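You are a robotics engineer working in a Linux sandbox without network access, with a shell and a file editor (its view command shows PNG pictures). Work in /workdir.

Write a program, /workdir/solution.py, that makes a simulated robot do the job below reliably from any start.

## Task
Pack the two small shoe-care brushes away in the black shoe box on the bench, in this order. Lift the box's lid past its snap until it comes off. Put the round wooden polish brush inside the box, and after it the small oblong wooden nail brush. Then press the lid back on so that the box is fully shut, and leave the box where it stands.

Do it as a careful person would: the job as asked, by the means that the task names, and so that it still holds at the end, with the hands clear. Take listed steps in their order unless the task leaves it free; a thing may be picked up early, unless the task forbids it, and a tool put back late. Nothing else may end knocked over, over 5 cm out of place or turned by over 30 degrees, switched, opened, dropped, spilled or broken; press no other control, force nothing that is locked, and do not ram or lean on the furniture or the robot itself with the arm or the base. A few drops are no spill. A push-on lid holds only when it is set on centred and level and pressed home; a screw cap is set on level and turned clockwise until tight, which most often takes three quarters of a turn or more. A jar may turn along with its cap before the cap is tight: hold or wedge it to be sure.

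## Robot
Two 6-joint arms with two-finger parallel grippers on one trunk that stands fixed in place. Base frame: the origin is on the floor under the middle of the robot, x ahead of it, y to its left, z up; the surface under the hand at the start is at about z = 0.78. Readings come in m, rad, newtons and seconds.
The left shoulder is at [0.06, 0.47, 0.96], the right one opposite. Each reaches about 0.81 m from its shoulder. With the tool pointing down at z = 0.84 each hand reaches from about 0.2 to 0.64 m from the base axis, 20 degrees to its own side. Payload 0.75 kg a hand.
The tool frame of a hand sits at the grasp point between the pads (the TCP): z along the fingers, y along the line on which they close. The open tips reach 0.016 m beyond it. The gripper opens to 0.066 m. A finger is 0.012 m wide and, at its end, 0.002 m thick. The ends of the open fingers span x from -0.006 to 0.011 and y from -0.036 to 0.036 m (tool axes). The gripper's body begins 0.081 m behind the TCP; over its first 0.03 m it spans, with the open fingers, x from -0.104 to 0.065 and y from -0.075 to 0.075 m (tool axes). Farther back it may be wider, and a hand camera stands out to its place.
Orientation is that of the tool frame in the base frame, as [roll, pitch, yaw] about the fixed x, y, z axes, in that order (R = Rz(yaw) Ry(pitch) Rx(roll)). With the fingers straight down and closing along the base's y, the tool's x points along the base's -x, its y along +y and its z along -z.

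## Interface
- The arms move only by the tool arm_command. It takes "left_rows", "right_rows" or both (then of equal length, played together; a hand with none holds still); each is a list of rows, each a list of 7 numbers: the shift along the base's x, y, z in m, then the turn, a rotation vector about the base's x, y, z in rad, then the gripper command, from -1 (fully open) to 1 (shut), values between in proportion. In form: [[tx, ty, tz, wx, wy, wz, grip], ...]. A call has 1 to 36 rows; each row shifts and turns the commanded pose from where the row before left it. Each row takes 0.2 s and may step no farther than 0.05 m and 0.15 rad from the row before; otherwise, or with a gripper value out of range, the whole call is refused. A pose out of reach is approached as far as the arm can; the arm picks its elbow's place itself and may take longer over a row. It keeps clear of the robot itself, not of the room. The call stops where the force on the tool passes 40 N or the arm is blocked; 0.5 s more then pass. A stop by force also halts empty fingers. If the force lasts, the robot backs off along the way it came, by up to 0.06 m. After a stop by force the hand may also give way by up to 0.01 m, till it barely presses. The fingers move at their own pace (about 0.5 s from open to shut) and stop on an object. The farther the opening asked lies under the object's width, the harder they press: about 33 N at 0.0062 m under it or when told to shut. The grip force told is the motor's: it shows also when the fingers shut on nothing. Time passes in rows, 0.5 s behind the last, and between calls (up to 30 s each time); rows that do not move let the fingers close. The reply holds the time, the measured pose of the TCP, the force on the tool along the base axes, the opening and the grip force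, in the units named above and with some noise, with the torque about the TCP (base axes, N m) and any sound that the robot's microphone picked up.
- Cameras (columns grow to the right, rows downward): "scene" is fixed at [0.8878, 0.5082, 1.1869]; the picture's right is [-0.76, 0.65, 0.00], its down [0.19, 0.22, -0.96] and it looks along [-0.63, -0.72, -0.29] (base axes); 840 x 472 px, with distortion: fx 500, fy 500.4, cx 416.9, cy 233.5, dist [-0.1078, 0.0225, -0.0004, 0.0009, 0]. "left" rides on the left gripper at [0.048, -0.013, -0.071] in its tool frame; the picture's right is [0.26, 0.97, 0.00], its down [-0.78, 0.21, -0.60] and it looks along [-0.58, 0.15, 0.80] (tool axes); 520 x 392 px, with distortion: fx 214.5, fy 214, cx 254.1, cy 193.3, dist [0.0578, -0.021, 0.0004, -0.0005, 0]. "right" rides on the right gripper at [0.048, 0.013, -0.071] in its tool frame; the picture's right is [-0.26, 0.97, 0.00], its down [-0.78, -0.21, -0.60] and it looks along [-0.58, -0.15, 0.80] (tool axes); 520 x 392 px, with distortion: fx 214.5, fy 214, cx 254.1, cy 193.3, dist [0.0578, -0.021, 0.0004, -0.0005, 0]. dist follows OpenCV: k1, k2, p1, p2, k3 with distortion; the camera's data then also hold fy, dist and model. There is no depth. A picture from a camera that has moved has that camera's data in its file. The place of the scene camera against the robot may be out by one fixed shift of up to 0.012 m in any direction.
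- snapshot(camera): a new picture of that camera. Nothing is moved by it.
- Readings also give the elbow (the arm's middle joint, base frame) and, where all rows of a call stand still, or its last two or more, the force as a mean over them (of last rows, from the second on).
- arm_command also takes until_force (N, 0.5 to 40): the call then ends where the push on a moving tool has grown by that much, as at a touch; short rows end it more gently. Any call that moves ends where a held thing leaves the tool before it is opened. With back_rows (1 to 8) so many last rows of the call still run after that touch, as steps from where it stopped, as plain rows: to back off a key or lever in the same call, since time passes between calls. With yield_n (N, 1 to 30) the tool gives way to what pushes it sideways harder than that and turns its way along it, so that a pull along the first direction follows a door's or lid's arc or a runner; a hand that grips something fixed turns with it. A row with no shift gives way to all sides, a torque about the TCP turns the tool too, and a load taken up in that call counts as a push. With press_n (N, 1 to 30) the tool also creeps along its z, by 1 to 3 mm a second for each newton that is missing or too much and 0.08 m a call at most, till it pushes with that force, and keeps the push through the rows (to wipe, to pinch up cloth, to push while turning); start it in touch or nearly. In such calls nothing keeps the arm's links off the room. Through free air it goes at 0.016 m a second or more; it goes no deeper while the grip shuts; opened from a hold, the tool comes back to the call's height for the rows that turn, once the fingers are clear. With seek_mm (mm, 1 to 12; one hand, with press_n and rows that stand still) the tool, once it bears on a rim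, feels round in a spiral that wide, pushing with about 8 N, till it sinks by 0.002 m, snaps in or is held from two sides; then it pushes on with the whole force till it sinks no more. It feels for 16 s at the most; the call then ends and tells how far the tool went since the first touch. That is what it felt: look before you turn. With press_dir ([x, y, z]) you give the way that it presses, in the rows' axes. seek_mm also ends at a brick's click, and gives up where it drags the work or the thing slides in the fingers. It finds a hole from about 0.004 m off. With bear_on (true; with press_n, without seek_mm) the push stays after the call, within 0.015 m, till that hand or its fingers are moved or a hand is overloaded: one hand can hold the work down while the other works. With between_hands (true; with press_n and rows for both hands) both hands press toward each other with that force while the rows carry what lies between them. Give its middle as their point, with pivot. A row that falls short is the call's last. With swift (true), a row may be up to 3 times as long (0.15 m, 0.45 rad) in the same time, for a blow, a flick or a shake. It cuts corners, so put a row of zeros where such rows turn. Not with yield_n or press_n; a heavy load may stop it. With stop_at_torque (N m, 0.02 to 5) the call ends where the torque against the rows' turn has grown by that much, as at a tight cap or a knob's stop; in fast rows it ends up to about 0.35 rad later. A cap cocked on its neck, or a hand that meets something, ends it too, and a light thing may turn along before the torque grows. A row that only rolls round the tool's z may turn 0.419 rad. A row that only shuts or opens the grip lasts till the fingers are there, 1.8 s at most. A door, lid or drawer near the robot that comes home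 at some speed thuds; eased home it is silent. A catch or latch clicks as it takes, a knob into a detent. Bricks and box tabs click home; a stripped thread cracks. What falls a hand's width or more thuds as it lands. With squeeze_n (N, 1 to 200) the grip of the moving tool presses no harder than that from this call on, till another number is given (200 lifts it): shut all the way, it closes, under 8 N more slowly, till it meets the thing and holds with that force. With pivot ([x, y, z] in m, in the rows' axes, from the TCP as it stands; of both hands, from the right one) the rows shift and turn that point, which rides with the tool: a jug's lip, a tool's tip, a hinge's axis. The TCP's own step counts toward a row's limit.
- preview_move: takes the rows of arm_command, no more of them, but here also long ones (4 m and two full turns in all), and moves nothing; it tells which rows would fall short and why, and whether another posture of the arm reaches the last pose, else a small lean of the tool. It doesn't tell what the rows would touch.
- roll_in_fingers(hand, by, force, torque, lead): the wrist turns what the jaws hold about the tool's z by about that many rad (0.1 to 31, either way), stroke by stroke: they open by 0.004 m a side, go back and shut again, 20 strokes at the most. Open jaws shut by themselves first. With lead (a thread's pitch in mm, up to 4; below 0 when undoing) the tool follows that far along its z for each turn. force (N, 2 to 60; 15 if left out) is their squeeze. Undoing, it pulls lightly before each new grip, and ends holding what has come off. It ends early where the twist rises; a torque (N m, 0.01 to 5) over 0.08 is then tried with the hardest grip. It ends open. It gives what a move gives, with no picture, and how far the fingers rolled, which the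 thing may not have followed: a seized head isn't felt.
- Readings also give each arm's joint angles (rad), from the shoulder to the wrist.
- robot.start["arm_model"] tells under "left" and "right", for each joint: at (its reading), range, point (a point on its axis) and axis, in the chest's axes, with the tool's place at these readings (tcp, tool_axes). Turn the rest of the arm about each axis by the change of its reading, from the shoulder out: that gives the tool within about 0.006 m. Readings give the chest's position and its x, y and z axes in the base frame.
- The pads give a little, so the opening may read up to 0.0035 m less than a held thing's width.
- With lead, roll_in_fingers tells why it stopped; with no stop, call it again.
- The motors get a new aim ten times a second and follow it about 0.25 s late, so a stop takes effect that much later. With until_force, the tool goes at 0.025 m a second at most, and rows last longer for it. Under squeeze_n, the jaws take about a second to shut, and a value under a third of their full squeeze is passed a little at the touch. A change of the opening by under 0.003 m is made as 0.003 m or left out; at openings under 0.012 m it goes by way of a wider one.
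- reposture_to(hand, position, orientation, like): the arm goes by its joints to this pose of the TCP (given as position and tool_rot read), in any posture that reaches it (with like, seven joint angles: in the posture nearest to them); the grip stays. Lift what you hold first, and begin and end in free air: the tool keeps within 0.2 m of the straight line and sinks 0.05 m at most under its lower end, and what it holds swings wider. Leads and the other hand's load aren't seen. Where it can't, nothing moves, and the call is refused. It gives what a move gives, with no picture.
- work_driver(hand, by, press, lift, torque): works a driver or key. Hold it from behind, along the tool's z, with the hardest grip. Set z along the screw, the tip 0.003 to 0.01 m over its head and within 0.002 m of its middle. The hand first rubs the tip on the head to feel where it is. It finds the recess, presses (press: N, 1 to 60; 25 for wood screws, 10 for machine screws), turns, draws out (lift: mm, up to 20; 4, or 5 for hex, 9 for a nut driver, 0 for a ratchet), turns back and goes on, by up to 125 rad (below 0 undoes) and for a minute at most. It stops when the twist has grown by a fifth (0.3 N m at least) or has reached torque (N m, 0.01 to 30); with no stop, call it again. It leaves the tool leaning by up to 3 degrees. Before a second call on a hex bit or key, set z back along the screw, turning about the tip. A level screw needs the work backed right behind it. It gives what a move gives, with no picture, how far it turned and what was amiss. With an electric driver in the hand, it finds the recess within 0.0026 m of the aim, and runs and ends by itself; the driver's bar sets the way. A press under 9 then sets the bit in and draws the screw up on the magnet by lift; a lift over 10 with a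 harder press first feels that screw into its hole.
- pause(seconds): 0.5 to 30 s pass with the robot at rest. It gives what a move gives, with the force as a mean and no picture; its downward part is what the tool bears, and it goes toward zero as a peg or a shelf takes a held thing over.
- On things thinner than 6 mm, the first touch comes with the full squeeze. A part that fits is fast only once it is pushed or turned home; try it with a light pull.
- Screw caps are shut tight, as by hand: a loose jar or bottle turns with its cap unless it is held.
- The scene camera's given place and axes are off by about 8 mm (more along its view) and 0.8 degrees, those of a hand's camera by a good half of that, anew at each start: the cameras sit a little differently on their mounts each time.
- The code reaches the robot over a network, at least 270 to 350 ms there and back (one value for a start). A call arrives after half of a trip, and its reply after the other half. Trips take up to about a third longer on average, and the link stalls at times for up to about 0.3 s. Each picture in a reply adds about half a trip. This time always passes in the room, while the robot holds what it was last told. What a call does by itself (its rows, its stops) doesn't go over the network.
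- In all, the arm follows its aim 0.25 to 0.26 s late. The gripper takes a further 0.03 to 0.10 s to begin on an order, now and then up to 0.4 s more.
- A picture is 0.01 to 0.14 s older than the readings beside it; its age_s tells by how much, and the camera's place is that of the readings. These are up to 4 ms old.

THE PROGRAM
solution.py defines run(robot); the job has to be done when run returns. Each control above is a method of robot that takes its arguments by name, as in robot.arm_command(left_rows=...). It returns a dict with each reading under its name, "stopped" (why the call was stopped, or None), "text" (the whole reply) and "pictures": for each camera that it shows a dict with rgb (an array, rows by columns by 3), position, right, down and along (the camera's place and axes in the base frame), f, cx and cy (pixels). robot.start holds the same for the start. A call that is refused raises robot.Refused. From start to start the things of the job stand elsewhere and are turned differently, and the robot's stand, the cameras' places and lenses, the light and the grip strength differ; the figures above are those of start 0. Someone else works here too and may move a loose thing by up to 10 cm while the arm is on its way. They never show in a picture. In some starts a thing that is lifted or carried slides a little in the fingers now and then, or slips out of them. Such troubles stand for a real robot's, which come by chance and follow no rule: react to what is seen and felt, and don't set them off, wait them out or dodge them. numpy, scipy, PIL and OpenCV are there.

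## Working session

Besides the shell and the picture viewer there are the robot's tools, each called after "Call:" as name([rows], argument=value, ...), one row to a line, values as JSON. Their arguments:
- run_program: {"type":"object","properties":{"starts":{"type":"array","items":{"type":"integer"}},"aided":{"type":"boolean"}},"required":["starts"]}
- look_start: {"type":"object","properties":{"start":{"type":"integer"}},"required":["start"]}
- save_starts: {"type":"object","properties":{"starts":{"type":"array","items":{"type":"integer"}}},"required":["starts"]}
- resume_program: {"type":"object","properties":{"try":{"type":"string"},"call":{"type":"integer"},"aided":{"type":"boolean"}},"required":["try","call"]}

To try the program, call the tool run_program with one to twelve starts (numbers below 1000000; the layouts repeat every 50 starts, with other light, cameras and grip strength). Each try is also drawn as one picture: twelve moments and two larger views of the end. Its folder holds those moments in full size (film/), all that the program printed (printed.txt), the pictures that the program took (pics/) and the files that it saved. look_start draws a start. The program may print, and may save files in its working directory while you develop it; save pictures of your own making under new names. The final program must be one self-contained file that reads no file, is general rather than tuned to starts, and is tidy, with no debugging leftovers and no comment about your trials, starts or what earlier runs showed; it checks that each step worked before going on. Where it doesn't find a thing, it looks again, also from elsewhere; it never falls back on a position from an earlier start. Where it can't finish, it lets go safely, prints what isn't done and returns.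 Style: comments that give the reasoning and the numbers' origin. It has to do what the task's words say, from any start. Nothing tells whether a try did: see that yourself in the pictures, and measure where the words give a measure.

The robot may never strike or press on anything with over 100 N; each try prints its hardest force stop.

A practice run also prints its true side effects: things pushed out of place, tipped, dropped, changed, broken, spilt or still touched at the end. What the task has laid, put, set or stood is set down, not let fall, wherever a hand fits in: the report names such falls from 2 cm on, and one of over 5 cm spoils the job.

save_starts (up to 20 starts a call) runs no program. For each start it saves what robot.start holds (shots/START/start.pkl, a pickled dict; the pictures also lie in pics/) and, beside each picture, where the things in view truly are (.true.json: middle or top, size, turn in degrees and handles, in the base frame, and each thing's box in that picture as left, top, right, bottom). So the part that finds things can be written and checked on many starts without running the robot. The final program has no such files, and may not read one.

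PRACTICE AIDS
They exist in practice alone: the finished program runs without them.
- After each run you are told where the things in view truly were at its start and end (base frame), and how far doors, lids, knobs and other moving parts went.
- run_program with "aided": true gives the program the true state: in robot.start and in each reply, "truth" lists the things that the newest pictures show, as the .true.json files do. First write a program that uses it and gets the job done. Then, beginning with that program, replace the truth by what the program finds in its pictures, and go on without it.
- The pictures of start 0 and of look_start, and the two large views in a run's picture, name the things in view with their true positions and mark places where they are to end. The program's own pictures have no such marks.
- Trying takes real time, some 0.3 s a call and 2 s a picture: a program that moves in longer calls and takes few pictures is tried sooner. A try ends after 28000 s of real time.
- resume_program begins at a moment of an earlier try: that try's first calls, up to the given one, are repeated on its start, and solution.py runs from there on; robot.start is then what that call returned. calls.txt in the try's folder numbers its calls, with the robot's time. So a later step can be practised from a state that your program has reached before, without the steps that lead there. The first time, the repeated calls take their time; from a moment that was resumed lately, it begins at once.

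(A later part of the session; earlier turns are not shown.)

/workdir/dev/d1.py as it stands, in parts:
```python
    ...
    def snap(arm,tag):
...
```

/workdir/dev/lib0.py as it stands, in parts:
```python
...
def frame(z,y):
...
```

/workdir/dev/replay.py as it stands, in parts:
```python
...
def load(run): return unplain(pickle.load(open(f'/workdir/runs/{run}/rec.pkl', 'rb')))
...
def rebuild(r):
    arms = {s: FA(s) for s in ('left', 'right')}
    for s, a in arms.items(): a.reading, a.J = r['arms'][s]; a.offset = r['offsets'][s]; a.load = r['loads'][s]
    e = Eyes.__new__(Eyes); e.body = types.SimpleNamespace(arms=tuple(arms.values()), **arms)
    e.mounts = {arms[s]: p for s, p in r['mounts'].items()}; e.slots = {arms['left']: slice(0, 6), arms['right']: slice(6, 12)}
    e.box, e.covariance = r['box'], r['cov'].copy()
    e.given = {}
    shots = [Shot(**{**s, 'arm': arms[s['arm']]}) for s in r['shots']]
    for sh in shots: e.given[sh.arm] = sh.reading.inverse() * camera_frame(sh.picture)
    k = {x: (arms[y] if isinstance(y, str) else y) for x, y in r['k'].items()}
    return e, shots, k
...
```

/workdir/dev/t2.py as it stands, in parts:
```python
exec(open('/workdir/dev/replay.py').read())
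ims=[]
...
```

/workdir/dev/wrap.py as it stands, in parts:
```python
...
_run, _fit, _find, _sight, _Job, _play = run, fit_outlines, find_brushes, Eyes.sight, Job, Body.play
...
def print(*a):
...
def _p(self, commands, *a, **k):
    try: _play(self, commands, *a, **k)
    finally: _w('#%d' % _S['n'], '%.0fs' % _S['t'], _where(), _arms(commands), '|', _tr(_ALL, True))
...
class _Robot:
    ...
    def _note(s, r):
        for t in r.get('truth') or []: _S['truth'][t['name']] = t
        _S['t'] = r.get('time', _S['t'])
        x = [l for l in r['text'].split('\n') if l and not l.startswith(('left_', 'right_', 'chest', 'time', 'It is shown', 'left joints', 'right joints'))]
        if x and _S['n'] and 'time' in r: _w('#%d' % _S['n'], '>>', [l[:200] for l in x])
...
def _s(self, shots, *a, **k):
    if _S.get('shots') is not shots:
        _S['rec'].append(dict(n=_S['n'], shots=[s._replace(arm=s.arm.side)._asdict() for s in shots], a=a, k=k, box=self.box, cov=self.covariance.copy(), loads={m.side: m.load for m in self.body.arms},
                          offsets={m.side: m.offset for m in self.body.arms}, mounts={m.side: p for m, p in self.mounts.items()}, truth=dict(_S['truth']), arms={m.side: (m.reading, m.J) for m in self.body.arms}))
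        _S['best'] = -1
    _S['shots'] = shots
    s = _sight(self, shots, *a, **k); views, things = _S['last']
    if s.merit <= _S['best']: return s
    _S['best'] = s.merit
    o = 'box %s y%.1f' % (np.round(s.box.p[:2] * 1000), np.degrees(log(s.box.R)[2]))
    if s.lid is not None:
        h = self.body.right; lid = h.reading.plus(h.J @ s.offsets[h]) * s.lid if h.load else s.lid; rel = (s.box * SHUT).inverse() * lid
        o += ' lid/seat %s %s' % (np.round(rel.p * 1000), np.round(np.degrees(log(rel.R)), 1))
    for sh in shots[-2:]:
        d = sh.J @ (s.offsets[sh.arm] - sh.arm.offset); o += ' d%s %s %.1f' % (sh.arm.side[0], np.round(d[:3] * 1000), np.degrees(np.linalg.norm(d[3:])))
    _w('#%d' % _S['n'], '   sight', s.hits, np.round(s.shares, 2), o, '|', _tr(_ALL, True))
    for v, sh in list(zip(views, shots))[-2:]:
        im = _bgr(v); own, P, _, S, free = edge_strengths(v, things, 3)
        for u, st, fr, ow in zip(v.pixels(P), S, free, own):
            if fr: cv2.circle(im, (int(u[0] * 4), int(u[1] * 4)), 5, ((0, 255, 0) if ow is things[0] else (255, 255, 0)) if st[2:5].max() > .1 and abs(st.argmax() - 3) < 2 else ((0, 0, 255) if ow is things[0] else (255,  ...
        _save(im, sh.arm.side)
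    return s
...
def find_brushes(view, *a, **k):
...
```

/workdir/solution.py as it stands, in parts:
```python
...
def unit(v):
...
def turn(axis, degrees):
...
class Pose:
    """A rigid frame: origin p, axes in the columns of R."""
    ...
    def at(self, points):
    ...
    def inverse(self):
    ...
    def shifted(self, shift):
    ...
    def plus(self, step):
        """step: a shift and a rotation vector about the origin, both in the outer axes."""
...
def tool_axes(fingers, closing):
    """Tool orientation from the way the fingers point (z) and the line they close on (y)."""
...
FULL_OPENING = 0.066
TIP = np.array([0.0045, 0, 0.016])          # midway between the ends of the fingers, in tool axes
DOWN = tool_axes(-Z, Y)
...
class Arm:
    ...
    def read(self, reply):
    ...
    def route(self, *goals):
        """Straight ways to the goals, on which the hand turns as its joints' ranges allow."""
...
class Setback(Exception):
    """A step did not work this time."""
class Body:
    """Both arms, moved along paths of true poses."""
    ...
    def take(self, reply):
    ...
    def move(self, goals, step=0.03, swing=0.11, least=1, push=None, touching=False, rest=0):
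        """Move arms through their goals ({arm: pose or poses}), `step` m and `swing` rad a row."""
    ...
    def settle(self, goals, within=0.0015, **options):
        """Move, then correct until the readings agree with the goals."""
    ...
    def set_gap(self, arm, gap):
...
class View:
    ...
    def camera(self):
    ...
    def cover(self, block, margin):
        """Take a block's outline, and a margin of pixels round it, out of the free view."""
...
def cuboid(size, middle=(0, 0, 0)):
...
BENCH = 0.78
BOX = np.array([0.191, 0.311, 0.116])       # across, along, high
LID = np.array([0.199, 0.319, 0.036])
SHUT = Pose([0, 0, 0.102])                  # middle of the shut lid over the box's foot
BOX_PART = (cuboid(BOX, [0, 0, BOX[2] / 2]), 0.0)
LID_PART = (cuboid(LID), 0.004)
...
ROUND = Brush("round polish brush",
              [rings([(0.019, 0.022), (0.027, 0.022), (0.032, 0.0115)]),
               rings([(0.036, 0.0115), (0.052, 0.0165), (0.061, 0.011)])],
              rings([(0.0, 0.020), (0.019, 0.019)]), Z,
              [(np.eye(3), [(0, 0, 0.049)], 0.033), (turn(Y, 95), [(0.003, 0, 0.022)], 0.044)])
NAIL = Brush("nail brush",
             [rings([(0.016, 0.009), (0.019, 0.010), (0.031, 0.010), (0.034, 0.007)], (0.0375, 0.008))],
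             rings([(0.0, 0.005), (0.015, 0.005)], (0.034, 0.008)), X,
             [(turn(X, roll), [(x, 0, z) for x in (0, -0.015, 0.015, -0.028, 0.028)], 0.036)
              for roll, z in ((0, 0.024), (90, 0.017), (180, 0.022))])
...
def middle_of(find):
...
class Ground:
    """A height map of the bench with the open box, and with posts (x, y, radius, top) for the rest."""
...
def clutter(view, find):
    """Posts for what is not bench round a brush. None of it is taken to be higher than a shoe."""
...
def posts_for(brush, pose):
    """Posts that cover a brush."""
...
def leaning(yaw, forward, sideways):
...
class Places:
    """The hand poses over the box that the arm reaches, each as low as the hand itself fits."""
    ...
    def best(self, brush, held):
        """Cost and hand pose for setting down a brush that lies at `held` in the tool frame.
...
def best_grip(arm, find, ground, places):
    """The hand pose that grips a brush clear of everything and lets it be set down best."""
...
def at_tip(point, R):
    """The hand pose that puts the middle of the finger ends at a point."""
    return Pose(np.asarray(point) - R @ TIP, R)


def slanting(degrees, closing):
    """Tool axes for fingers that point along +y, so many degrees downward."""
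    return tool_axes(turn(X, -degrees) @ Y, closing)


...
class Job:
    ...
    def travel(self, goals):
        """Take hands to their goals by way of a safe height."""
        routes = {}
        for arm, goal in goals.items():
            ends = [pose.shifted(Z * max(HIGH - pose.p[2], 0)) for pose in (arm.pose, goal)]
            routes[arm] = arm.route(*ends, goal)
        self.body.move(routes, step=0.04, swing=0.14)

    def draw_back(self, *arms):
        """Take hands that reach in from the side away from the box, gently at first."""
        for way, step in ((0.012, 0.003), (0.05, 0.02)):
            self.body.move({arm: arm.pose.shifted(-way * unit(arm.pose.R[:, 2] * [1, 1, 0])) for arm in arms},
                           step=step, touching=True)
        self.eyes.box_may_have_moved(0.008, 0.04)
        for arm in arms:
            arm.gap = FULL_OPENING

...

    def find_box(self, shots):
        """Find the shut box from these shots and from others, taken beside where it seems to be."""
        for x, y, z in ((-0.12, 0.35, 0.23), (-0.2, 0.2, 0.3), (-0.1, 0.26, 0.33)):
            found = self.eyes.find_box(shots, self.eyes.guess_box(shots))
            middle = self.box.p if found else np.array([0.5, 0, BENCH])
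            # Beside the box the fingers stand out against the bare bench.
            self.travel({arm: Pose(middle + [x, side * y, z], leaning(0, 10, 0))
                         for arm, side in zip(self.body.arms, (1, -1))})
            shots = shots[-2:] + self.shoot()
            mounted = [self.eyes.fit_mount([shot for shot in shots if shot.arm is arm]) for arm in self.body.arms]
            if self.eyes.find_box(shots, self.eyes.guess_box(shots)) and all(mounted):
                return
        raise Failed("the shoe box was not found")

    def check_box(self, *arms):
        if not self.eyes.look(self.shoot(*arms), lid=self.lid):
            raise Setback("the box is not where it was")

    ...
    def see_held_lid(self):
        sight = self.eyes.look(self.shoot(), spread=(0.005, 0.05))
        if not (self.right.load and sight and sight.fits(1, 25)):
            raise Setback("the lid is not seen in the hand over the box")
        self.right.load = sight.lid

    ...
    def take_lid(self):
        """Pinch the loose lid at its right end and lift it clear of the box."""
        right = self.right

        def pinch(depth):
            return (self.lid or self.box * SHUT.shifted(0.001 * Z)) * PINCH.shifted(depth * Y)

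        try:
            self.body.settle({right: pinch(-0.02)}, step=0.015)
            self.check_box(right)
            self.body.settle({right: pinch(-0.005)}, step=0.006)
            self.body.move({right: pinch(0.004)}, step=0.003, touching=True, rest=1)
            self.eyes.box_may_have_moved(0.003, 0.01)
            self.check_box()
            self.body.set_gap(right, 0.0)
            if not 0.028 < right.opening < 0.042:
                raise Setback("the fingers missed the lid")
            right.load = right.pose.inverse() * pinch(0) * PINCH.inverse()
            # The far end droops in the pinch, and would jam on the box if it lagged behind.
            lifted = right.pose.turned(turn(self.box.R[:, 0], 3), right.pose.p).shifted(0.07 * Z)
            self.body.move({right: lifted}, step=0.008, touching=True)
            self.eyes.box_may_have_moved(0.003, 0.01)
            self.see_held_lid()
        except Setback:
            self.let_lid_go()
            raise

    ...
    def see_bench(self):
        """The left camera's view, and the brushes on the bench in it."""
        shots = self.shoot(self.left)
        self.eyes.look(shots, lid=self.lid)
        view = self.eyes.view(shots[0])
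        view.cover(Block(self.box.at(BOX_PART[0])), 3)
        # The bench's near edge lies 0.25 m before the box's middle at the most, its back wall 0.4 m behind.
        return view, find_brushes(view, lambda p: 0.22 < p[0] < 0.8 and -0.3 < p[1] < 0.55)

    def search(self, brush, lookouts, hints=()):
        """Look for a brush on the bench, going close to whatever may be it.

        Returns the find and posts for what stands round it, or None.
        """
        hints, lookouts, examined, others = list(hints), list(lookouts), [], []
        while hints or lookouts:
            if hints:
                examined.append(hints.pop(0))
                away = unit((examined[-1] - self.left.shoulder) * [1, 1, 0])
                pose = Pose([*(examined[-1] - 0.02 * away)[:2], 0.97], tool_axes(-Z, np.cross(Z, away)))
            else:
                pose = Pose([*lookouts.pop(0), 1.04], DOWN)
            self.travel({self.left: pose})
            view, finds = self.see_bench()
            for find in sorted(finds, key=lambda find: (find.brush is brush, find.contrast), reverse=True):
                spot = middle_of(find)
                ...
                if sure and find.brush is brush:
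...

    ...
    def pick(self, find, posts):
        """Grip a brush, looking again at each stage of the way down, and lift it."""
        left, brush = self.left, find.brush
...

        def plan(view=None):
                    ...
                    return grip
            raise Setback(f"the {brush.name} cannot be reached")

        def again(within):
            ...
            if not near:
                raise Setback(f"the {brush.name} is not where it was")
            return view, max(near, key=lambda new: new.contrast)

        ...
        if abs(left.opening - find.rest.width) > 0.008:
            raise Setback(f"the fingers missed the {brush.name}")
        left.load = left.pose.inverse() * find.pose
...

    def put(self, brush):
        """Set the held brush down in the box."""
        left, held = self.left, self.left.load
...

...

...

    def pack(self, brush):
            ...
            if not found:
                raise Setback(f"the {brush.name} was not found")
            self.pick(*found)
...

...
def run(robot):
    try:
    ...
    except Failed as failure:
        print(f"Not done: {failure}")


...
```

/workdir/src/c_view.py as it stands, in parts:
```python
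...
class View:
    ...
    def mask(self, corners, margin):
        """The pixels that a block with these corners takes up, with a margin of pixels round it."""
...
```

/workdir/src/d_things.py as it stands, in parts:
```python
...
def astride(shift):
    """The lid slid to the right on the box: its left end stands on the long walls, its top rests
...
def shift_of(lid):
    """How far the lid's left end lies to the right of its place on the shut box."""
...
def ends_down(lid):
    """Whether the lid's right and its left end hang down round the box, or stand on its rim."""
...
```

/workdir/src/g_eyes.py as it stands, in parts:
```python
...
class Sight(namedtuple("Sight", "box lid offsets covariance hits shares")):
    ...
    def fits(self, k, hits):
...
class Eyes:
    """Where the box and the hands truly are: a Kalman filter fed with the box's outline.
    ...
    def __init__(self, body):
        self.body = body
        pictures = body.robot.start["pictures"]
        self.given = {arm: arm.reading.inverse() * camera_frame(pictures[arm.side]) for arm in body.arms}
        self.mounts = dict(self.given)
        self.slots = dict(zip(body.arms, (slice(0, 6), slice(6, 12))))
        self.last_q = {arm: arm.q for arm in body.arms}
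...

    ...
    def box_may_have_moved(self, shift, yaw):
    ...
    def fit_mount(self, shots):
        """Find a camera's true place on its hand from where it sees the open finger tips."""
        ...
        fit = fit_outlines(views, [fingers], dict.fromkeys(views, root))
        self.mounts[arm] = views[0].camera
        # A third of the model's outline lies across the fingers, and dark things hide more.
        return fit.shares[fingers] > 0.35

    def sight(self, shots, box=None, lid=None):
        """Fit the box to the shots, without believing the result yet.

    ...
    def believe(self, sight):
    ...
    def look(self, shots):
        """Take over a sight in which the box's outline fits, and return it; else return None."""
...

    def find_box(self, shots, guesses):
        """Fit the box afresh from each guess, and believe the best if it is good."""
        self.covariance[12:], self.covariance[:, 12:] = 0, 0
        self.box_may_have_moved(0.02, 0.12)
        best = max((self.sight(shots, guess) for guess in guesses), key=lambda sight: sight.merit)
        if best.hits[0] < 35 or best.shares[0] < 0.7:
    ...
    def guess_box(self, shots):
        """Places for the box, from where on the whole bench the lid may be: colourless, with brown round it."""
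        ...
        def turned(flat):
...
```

```bash
cd /workdir; cat > src/h_job.py <<'E'


# ---------------------------------------------------------------- the job

def at_tip(point, R):
    """The hand pose that puts the middle of the finger ends at a point."""
    return Pose(np.asarray(point) - R @ TIP, R)


def slanting(degrees, closing):
    """Tool axes for fingers that point along +y, so many degrees downward."""
    return tool_axes(turn(X, -degrees) @ Y, closing)


def inward(side):
    """Tool axes for fingers that come down at 45 degrees onto the box's left (1) or right (-1) end."""
    return tool_axes([0, -side, -1], side * X)


def apart(a, b):
    return np.linalg.norm((a - b)[:2])


def raised(pose):
    """The pose at the height at which a hand, and what it holds, pass over the box and its lid."""
    return pose.shifted(Z * max(1.0 - pose.p[2], 0))


def pinch(depth):
    """The right hand's pose, in the lid's frame, with its lower finger so far under the right end.

    Slanted by 8 degrees, the upper finger gets past the lid's rounded edge even when the box's
    wall lets the lower one only 0.004 m under the skirt.
    """
    return Pose([0, -LID[1] / 2 - 0.0125 + depth, 0.003], slanting(8, Z))


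# The lid is too wide for the fingers but for that pinch, and on the bench it would leave no edge
# to get under. So once it is off it is laid astride the box, and slid aside till its middle is
# 0.02 m short of the box's end: there it still rests by itself.
SET_DOWN, ASIDE = 0.03, 0.132
# Where the left camera sees all of the box between and above its fingers, in the box's frame.
OVERVIEW = Pose([-0.1, 0.08, 0.3], leaning(-20, 0, 0))
# Places from which the left camera searches the bench; the first one shows nearly all of it.
LOOKOUTS = [(0.25, 0.2), (0.33, 0.29), (0.33, 0.11), (0.45, 0.2), (0.25, 0.36), (0.45, 0.34), (0.27, 0.0)]


class Job:
    def __init__(self, robot):
        self.body = Body(robot)
        self.left, self.right = self.body.arms
        self.eyes = Eyes(self.body)
        self.lost = True        # whether the box has to be searched for
        self.been_off = False   # whether the lid has been seen clear of the box
        self.packed = {}        # the brushes in the box, with their poses in its frame
        self.picked_at = None

    @property
    def box(self):
        return self.eyes.box

    @property
    def lid(self):
        return self.eyes.lid

    @property
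    def snapped(self):
        """The snap pops as it gives, and is heard again as it takes."""
        return self.body.sounds.rfind("snap") >= self.body.sounds.rfind("pop")

    def shoot(self, *arms):
        return [self.eyes.shoot(arm) for arm in arms or self.body.arms]

    def travel(self, goals):
        """Take hands to their goals by way of a safe height."""
        self.body.move({arm: arm.route(raised(arm.pose), raised(goal), goal) for arm, goal in goals.items()},
                       step=0.04, swing=0.14)

    def draw_back(self, *arms):
        """Take hands that reach in from the side away from the box, gently at first."""
        for way, step in ((0.015, 0.004), (0.045, 0.02)):
            self.body.move({arm: arm.pose.shifted(-way * unit(arm.pose.R[:, 2] * [1, 1, 0])) for arm in arms},
                           step=step, touching=True)
        self.eyes.box_may_have_moved(0.008, 0.04)
        for arm in arms:
            arm.gap = FULL_OPENING

    # ------------------------------------------------------------ the box

    def find_box(self):
        """Search the bench for the box, then take a closer look from beside where it seems to be."""
        first = self.box is None
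        pictures = self.body.robot.start["pictures"]
        shots = [self.eyes.shoot(arm, pictures[arm.side]) for arm in self.body.arms] if first else self.shoot()
        for x, y, z in ((-0.12, 0.35, 0.23), (-0.2, 0.2, 0.3), (-0.1, 0.26, 0.33)):
            middle = self.box.p if self.eyes.find_box(shots) else np.array([0.5, 0, BENCH])
            self.travel({arm: Pose(middle + [x, side * y, z], leaning(0, 10, 0))
                         for arm, side in zip(self.body.arms, (1, -1))})
            shots = shots[-2:] + self.shoot()
            # Beside the box the fingers stand out against the bare bench.
            for arm in self.body.arms:
                if arm not in self.eyes.mounted and not arm.load:
                    self.eyes.fit_mount([shot for shot in shots if shot.arm is arm])
            if self.eyes.find_box(shots) and len(self.eyes.mounted) == 2:
                self.lost = False
                return
        raise Setback("the shoe box was not found")

    def check_box(self, *arms):
        if not self.eyes.look(self.shoot(*arms)):
            self.lost = True
            raise Setback("the box is not where it was")

    def pry(self, squeeze):
        """Work the lid's right end up past the snap.

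        The box is lighter than the snap is strong, so it must be held down, and its walls can
        only be held by friction. The hands squeeze it from its ends just under the lid's skirt.
        The right hand then rolls about its far finger, which stays put on the wall, so that its
        near finger rises under the skirt.
        """
        left, right = self.body.arms
        pry_R = turn(Z, 3) @ slanting(25, -X)      # turned a little, so that the far finger bears

        def poses(gap, lift=0.0):
            # The skirt ends 0.084 m up, and the round brush, which may stand close by, 0.062 m.
            return {left: self.box * at_tip([0, BOX[1] / 2 + gap, 0.066 + gap], inward(1)),
                    right: self.box * at_tip([0, -BOX[1] / 2 - gap, 0.066 + lift + gap / 3], pry_R)}

        self.travel(poses(0.06))
        self.check_box()
        left.gap, right.gap = 0.0, 0.03
        try:
            self.body.move(poses(0.015), step=0.015)
            self.check_box()
            self.body.settle(poses(0.003), step=0.006, within=0.0015)
            push = {left: -squeeze * self.box.R[:, 1], right: squeeze * self.box.R[:, 1]}
            self.body.move(poses(-0.002), least=8, push=push, rest=2)
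            start = poses(-0.002, 0.008)[right]
            self.body.move({right: start}, least=3, push=push, rest=1)
            far_tip = start.at([0.002, -0.016, TIP[2]])
            rolled = [start.turned(turn(self.box.R[:, 1], angle), far_tip) for angle in range(0, 55, 6)]
            for k in (3, 6, 9):
                self.body.move({right: rolled[k - 2:k + 1]}, least=2, push=push, rest=1)
            # Rolled as far as the hand may go, the fingers spread to lift the rest of the way.
            for gap in (0.037, 0.044, 0.05):
                if self.snapped:
                    self.body.set_gap(right, gap)
            right.gap = 0.03
            self.body.move({right: rolled[6].shifted(-0.012 * Z)}, least=5, push=push)
        finally:
            self.draw_back(left, right)

    # ------------------------------------------------------------ the lid

    def find_lid(self):
        """See how the lid lies on the box."""
        beside = SHUT * pinch(-0.07 - max(shift_of(self.lid), 0)).shifted(0.02 * Z)
        self.travel({self.left: self.box * OVERVIEW, self.right: self.box * beside})
        shots = self.shoot()
        sight = max((self.eyes.sight(shots, lid=guess) for guess in (self.lid, SHUT, astride(0.06))),
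                    key=lambda sight: sight.merit)
        if not (sight.fits(0, 10) and sight.fits(1, 25)):
            self.lost = True
            raise Setback("the lid is not seen on the box")
        self.eyes.believe(sight)
        # Where the box's walls hold the lid, they tell its pose better than the pictures do.
        right_down, left_down = ends_down(sight.lid)
        self.eyes.lid = sight.lid if not right_down else SHUT if left_down else astride(shift_of(sight.lid))

    def pinch_lid(self):
        right = self.right
        overhang = -BOX[1] / 2 - self.lid.at([0, -LID[1] / 2, -LID[2] / 2])[1]
        # Told to go 0.004 m into the wall, the finger is sure to get as deep as it can.
        depth = min(overhang + 0.004, 0.014)

        def pose(depth):
            return self.box * self.lid * pinch(depth)

        self.body.move({right: pose(-0.016)}, step=0.015)
        self.check_box(right)
        self.body.settle({right: pose(-0.002)}, step=0.006)
        self.body.move({right: pose(depth)}, step=0.003, touching=True, rest=1)
        self.eyes.box_may_have_moved(0.003, 0.01)
        self.check_box()
        self.body.set_gap(right, 0.0)
        if not 0.028 < right.opening < 0.042:
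            raise Setback("the fingers missed the lid")
        right.load = pinch(min(depth, overhang)).inverse()

    def let_lid_go(self):
        """Open the right hand, which lowers the lid's end by 0.015 m, and come clear of it."""
        self.body.set_gap(self.right, FULL_OPENING)
        end = self.lid.at([0, -LID[1] / 2, 0])
        self.body.move({self.right: self.box * Pose(end + [0, -0.002, 0.009], slanting(15, Z))},
                       step=0.005, swing=0.06, touching=True)

    def holding_lid(self, x, z, pitch, roll):
        """The right hand's pose that has the lid's right end so far across and above the rim."""
        end = np.array([0, -LID[1] / 2, -LID[2] / 2])
        R = turn(X, pitch) @ turn(Y, -roll)
        lid = Pose([x, end[1] - SET_DOWN, BOX[2] + z] - R @ end, R)
        return self.box * lid * self.right.load.inverse()

    def lift_lid(self):
        """Lift the loose lid clear of the box, and lay it astride."""
        right = self.right
        try:
            self.pinch_lid()
            # The far end droops in the pinch, and would jam on the box if it lagged behind.
            lifted = right.pose.turned(turn(self.box.R[:, 0], 4), right.pose.p)
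            lifted.p[2] = BENCH + BOX[2] + 0.05
            self.body.move({right: [lifted, self.holding_lid(-0.008, 0.035, 8, 7)]}, step=0.008, swing=0.03,
                           touching=True)
            self.eyes.box_may_have_moved(0.003, 0.01)
            sight = self.eyes.look(self.shoot())
            if not (right.load and sight and sight.fits(1, 25)):
                raise Setback("the lid is not seen in the hand over the box")
            self.been_off, right.load = True, sight.lid
            # The skirt clears the walls by only 0.002 m. So the lid comes down rolled, its near
            # skirt well outside the near wall; that is brought against the wall, then the rest.
            self.body.settle({right: self.holding_lid(-0.008, 0.02, 8, 7)}, step=0.008, swing=0.03)
            for stage in ((-0.008, -0.006, 8, 7), (0.003, -0.006, 8, 7), (0.001, -0.02, 8, 0), (0, -0.033, 6.5, 0)):
                self.body.move({right: self.holding_lid(*stage)}, step=0.004, swing=0.02, touching=True)
            self.eyes.lid = astride(SET_DOWN)
            self.let_lid_go()
        finally:
            self.body.set_gap(right, FULL_OPENING)
            self.draw_back(right)

    def slide_lid_aside(self):
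        right = self.right
        try:
            self.pinch_lid()
            way = ASIDE - shift_of(self.lid)
            self.body.move({right: right.pose.shifted(-way * self.box.R[:, 1] + 0.002 * Z)}, step=0.008, touching=True)
            self.eyes.lid = astride(ASIDE)
            self.let_lid_go()
        finally:
            self.body.set_gap(right, FULL_OPENING)
            self.draw_back(right)

    def push_lid(self, side):
        """Push the lid's left (1) or right (-1) end to its place; the other end then drops over the rim."""
        arm = self.left if side > 0 else self.right
        end = self.lid.at([0, side * LID[1] / 2, 0])
        # The fingers go 0.006 m farther than that, for the lid's play and the arm's give.
        home = [0, side * (LID[1] / 2 - 0.003), max(end[2], SHUT.p[2])]

        def pose(point):
            return self.box * at_tip(point, inward(side))

        self.travel({arm: pose(end + [0, side * 0.04, 0.02])})
        self.check_box()
        arm.gap = 0.0
        try:
            self.body.settle({arm: pose(end + side * 0.014 * Y)}, step=0.01)
            self.body.move({arm: [pose(end + side * 0.003 * Y), pose(home)]}, step=0.006, touching=True, rest=2)
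            self.eyes.lid = SHUT
        finally:
            self.draw_back(arm)

    def press_lid(self):
        """Press on the lid's middle, harder each time, till the snap is heard to take."""
        right = self.right

        def pose(height):
            # Leaning away from the shoulder, the hand gets there with the elbow well bent.
            return self.box * at_tip([0, 0, SHUT.p[2] + LID[2] / 2 + height], leaning(45, -30, 0))

        right.gap = 0.0
        self.travel({self.left: self.box * Pose([-0.12, 0.27, 0.28], DOWN), right: pose(0.03)})
        self.body.settle({right: pose(0.006)}, step=0.008)
        try:
            for force in (6, 12, 19, 26, 32):
                self.body.move({right: pose(0.002)}, least=3, push={right: -force * Z}, rest=3)
                if self.snapped:
                    break
        finally:
            self.body.move({right: pose(0.05)}, step=0.01, touching=True)
            right.gap = FULL_OPENING

    def lay_lid_astride(self):
        """Lift the lid and lay it down anew; if it lies too far left to be pinched, push it back first."""
        if shift_of(self.lid) < -0.003:
            self.push_lid(1)
        else:
            self.lift_lid()

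    def open_box(self):
        for squeeze in (18, 24, 14):
            if self.snapped and not self.been_off:
                self.pry(squeeze)
                self.find_lid()
        for _ in range(5):
            self.find_lid()
            if self.been_off and shift_of(self.lid) > ASIDE - 0.015:
                return
            if self.been_off and ends_down(self.lid)[0] and self.lid is not SHUT:
                self.slide_lid_aside()
            else:
                self.lay_lid_astride()
        raise Setback("the lid does not come aside")

    def close_box(self):
        for _ in range(6):
            self.find_lid()
            if self.lid is SHUT:
                if self.snapped:
                    return
                self.press_lid()
            elif shift_of(self.lid) > (0.002 if ends_down(self.lid)[0] else 2 * SET_DOWN):
                self.push_lid(-1)
            else:
                self.lay_lid_astride()
        raise Setback("the lid does not shut")

    # ------------------------------------------------------------ the brushes

    def left_view(self):
        shots = self.shoot(self.left)
        self.eyes.look(shots)
        view = self.eyes.view(shots[0])
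        view.cover((self.box * self.lid).at(LID_PART[0]), 3)
        return view

    def see_bench(self):
        """The left camera's view, and the brushes on the bench in it."""
        view = self.left_view()
        view.cover(self.box.at(BOX_PART[0]), 3)
        # The bench's near edge lies 0.25 m before the box's middle at the most, its back wall 0.4 m behind.
        return view, find_brushes(view, wood_on_bench, lambda p: 0.22 < p[0] < 0.8 and -0.3 < p[1] < 0.55)

    def look_down_at(self, spot):
        away = unit((spot - self.left.shoulder) * [1, 1, 0])
        self.travel({self.left: Pose([*(spot - 0.02 * away)[:2], 0.97], tool_axes(-Z, np.cross(Z, away)))})

    def see_in_box(self, brush):
        """Whether one more brush than those packed before shows in the box; its pose is noted."""
        before = [self.box.at(pose.at(other.middle)) for other, pose in self.packed.items() if other is not brush]
        for x, y in ((0, 0.09), (0.05, 0.08), (-0.02, 0.13)):
            self.look_down_at(self.box.at([x, y, 0]))
            view = self.left_view()
            view.free &= view.mask(self.box.at(cuboid([*BOX[:2] - 0.016, 0], BOX[2] * Z)), 1)
            finds = find_brushes(view, wood_in_box, lambda p: all(np.abs(self.box.inverse().at(p))[:2] < BOX[:2] / 2))
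            finds = [find for find in finds if find.brush is brush and find.visible > 0.4
                     and all(apart(middle_of(find), spot) > 0.015 for spot in before)]
            if finds:
                self.packed[brush] = self.box.inverse() * max(finds, key=lambda find: find.contrast).pose
                return True
        return False

    def search(self, brush):
        """Look for a brush on the bench, going close to whatever may be it.

        Returns the find and posts for what stands round it, or None.
        """
        hints, lookouts, examined, others = [], list(LOOKOUTS), [], []
        while hints or lookouts:
            if hints:
                examined.append(hints.pop(0))
                self.look_down_at(examined[-1])
            else:
                self.travel({self.left: Pose([*lookouts.pop(0), 1.04], DOWN)})
            view, finds = self.see_bench()
            for find in sorted(finds, key=lambda find: (find.brush is brush, find.contrast), reverse=True):
                spot = middle_of(find)
                sure = find.visible > 0.75 and np.linalg.norm(spot - view.camera.p) < 0.33
                if sure and find.brush is brush:
                    others += [other for other in finds if other is not find]
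                    return find, [post for other in others if apart(middle_of(other), spot) > 0.035
                                  for post in posts_for(other.brush, other.pose)]
                others.append(find)
                if not sure and all(apart(spot, other) > 0.03 for other in examined + hints):
                    hints.insert(0 if find.brush is brush else len(hints), spot)
        return None

    def places(self, gap):
        posts = [post for brush, pose in self.packed.items() for post in posts_for(brush, self.box * pose)]
        return Places(self.left, Ground(self.box, self.lid, posts), gap)

    def pick(self, find, posts):
        """Grip a brush, looking again at each stage of the way down, and lift it."""
        left, brush = self.left, find.brush
        places = self.places(find.rest.width + 0.012)

        def plan(view=None):
            # Clutter is only guessed from its outline, so it must not rule out every grip.
            for others in (posts + (clutter(view, find) if view else []), posts):
                grip = best_grip(left, find, Ground(self.box, self.lid, others), places)
                if grip:
                    return grip
            raise Setback(f"the {brush.name} cannot be reached")

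        def again(within):
            view, finds = self.see_bench()
            near = [new for new in finds if new.brush is brush and new.visible > 0.4
                    and apart(middle_of(new), middle_of(find)) < within]
            if not near:
                raise Setback(f"the {brush.name} is not where it was")
            return view, max(near, key=lambda new: new.contrast)

        self.travel({left: plan().shifted(0.08 * Z)})
        view, find = again(0.03)
        grip = plan(view)
        self.body.move({left: left.route(grip.shifted(0.04 * Z))}, step=0.015)
        _, close = again(0.015)
        grip = grip.shifted((middle_of(close) - middle_of(find)) * [1, 1, 0])
        find = close
        left.gap = min(find.rest.width + 0.024, FULL_OPENING)
        self.body.settle({left: [grip.shifted(0.025 * Z), grip]}, step=0.008, within=0.003)
        _, find = again(0.01)
        self.body.set_gap(left, 0.0)
        if abs(left.opening - find.rest.width) > 0.008:
            self.body.set_gap(left, FULL_OPENING)
            raise Setback(f"the fingers missed the {brush.name}")
        left.load, self.picked_at = left.pose.inverse() * find.pose, left.pose
        self.body.move({left: left.pose.shifted(0.04 * Z)}, step=0.012)

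    def put(self, brush):
        """Set the held brush down in the box."""
        left, held = self.left, self.left.load
        gap = left.opening + 0.014
        place = self.box.inverse() * self.places(gap).best(brush, held)[1]
        above = Pose([*place.p[:2], 0.205], place.R)
        try:
            self.travel({left: self.box * above})
            self.check_box()
            self.body.settle({left: self.box * above}, within=0.003)
            self.body.move({left: self.box * place.shifted(0.015 * Z)}, step=0.012)
            self.body.move({left: self.box * place}, step=0.005, touching=True)
            self.body.set_gap(left, gap)
        finally:
            # Let go or slipped, a brush that left the hand over the open half has gone inside.
            pose = self.box.inverse() * left.pose * held
            if not left.load and abs(pose.p[0]) < BOX[0] / 2 and 0 < pose.p[1] < BOX[1] / 2:
                self.packed[brush] = pose
            if not left.load and left.pose.p[2] < BENCH + above.p[2]:
                self.body.move({left: self.box * above}, step=0.015, touching=True)

    def pack(self, brush):
        left = self.left
        if not left.load:
            left.gap = FULL_OPENING
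            found = self.search(brush)
            if not found:
                # In the box it may lie out of sight, under the lid or behind a wall.
                if brush in self.packed or (self.picked_at and self.see_in_box(brush)):
                    return
                raise Setback(f"the {brush.name} was not found")
            self.packed.pop(brush, None)
            self.pick(*found)
        self.put(brush)
        left.gap = FULL_OPENING
        if not self.see_in_box(brush):
            raise Setback(f"the {brush.name} is not seen in the box")

    # ------------------------------------------------------------ the whole

    def insist(self, step):
        """Try a step till it works, each time from what is then seen; tell whether it did."""
        for _ in range(7):
            try:
                if self.lost:
                    self.find_box()
                step()
                return True
            except (Setback, self.body.robot.Refused) as setback:
                print(f"Setback: {setback}")
        return False

    def leave(self):
        """Put back a brush that is still held, and take both hands clear."""
        if self.left.load:
            self.travel({self.left: self.picked_at.shifted(0.02 * Z)})
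            self.body.move({self.left: self.picked_at}, step=0.005, touching=True)
            self.body.set_gap(self.left, FULL_OPENING)
        self.body.move({arm: raised(arm.pose) for arm in self.body.arms})

    def work(self):
        steps = [("take the lid off", self.open_box),
                 (f"put the {ROUND.name} in", lambda: self.pack(ROUND)),
                 (f"put the {NAIL.name} in", lambda: self.pack(NAIL)),
                 ("press the lid back on", self.close_box)]
        while steps and self.insist(steps[0][1]):
            steps.pop(0)
        self.lost = False
        self.insist(self.leave)
        print("Not done: " + "; ".join(name for name, _ in steps) if steps else "Done.")


def run(robot):
    Job(robot).work()
E
python3 - <<'E'
def sub(path, *pairs):
    s=open(path).read()
    for a,b in pairs:
        assert s.count(a)==1,(path,a,s.count(a))
        s=s.replace(a,b)
    open(path,'w').write(s)
sub('/workdir/src/g_eyes.py',
("        self.mounts = dict(self.given)\n","        self.mounts, self.mounted = dict(self.given), set()\n"),
('''        self.mounts[arm] = views[0].camera
        # A third of the model's outline lies across the fingers, and dark things hide more.
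        return fit.shares[fingers] > 0.35
''','''        # A third of the model's outline lies across the fingers, and dark things hide more.
        if fit.shares[fingers] > 0.35:
            self.mounts[arm] = views[0].camera
            self.mounted.add(arm)
'''),
('''    def find_box(self, shots, guesses):
        """Fit the box afresh from each guess, and believe the best if it is good."""
''','''    def find_box(self, shots):
        """Fit the box afresh at each place where it may be, and believe the best fit if it is good."""
'''),
("for guess in guesses), key","for guess in self.guess_box(shots)), key"))
sub('/workdir/dev/wrap.py',
("lid = h.reading.plus(h.J @ s.offsets[h]) * s.lid if h.load else s.lid; rel = (s.box * SHUT).inverse() * lid","lid = h.reading.plus(h.J @ s.offsets[h]) * s.lid if h.load else s.box * s.lid; rel = (s.box * SHUT).inverse() * lid"),
("box=self.box, cov","box=self.box, lid=self.lid, cov"),
("    try: _play(self, commands, *a, **k)","    try: return _play(self, commands, *a, **k)"),
("'left joints', 'right joints'))]","'left joints', 'right joints', 'stops so far'))]"))
sub('/workdir/dev/replay.py',("e.box, e.covariance = r['box'], r['cov'].copy()","e.box, e.covariance, e.lid = r['box'], r['cov'].copy(), r.get('lid', SHUT)"))
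E
cat dev/mk.sh; sh dev/mk.sh; python3 -m pyflakes solution.py 2>/dev/null | head; python3 -c "import solution"
```

```text
#!/bin/sh
cd /workdir && cat src/*.py dev/wrap.py "$@" > solution.py && python3 -m py_compile solution.py && wc -l solution.py
1635 solution.py
```

```bash
cd /workdir; cat > dev/sub.py <<'E'
def sub(path, *pairs):
    s=open('/workdir/'+path).read()
    for a,b in pairs:
        assert s.count(a)==1,(path,a,s.count(a))
        s=s.replace(a,b)
    open('/workdir/'+path,'w').write(s)
E
cd dev; python3 - <<'E'
from sub import sub
sub('src/h_job.py',
('''        if not 0.028 < right.opening < 0.042:
            raise Setback("the fingers missed the lid")
        right.load = pinch(min(depth, overhang)).inverse()
''','''        if not 0.028 < right.opening < 0.042 or self.snapped:
            raise Setback("the lid is not loose between the fingers")
        # The pads set the lid's height and roll in the hand, but not its place across them.
        across = (pose(0).inverse() * right.pose).p @ pinch(0).R[0]
        right.load = pinch(min(depth, overhang)).shifted(across * X).inverse()
'''),
("end + [0, -0.002, 0.009]","end + [0, -0.008, 0.009]"),
('''            if not (right.load and sight and sight.fits(1, 25)):
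                raise Setback("the lid is not seen in the hand over the box")
            self.been_off, right.load = True, sight.lid
''','''            if not right.load:
                raise Setback("the lid has slipped out")
            if sight and sight.fits(1, 25):
                self.been_off, right.load = True, sight.lid
'''),
('''            self.eyes.lid = SHUT
        finally:''','''        finally:'''),
('''        for squeeze in (18, 24, 14):
            if self.snapped and not self.been_off:
                self.pry(squeeze)
                self.find_lid()
        for _ in range(5):
            self.find_lid()
''','''        for _ in range(5):
            while self.snapped:
                if not self.squeezes:
                    raise Setback("the lid's snap does not give")
                self.pry(self.squeezes.pop(0))
            self.find_lid()
'''),
('''        self.packed = {} ''','''        self.squeezes = [18, 24, 18, 28]    # for the tries at the snap (N); each shifts the box a little
        self.packed = {} '''),
('''            if not left.load and left.pose.p[2] < BENCH + above.p[2]:
                self.body.move({left: self.box * above}, step=0.015, touching=True)
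''','''            self.body.move({left: raised(left.pose)}, step=0.015, touching=True)
'''))
E
cd ..; sh dev/mk.sh
```

```text
1637 solution.py
```

Call:
run_program(starts=[12,0], aided=true)

```text
start 12: the program ran to its end; ended at 253 s after 133 calls; force stops 0; side effects: none; picture: runs/020_start12/film.png
truly, at the start (base frame, m): shoe box middle [0.46, -0.05, 0.838], turned -90.0 degrees; round polish brush middle [0.626, 0.158, 0.811], turned -107.0 degrees; nail brush middle [0.305, 0.202, 0.797], turned -180.0 degrees; box lid middle [0.46, -0.05, 0.882], turned -90.0 degrees
truly, at the end (base frame, m): shoe box middle [0.466, -0.024, 0.838], turned -87.0 degrees; box lid middle [0.466, -0.024, 0.882], turned -87.0 degrees
#133 Done.

start 0: the program ran to its end; ended at 201 s after 130 calls; force stops 2, the hardest at 40 N; side effects: none; picture: runs/020_start0/film.png
truly, at the start (base frame, m): shoe box middle [0.51, -0.1, 0.838], turned -90.0 degrees; round polish brush middle [0.572, 0.146, 0.811], turned 137.0 degrees; nail brush middle [0.475, 0.135, 0.797], turned 118.0 degrees; box lid middle [0.51, -0.1, 0.882], turned -90.0 degrees
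truly, at the end (base frame, m): shoe box middle [0.518, -0.114, 0.838], turned -82.0 degrees; round polish brush middle [0.572, 0.146, 0.811], turned 137.0 degrees; nail brush middle [0.475, 0.135, 0.797], turned 118.0 degrees; box lid middle [0.523, -0.151, 0.895], turned -82.0 degrees; crumb of dried mud middle [0.565, -0.77, 0.786], turned -50.0 degrees; small spray bottle trigger middle [0.989, -0.311, 0.96], turned to -0.0 degrees (shut 0.0, open 20.0)
truly, parts that move: right bench drawer slides from 0 (shut) to 320 (open) mm: 0 at the start, 0 to 0 on the way, 0 at the end; left bench drawer slides from 0 (shut) to 320 (open) mm: 0 at the start, 0 to 0 on the way, 0 at the end; small spray bottle trigger turns from 0 (shut) to 20 (open) degrees: -0 at the start, -0 to -0 on the way, -0 at the end
#13 Setback: stopped in row 10 (left hand): the force on the tool passed its limit at 40 N (the readings are from 
#26 Setback: stopped in row 8 (left hand): the force on the tool passed its limit at 40 N (the readings are from a
#77 Setback: the box is not where it was
#90 Setback: the box is not where it was
#103 Setback: the box is not where it was
#116 Setback: the box is not where it was
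#129 Setback: the box is not where it was
#130 Not done: take the lid off; put the round polish brush in; put the nail brush in; press the lid back on
```

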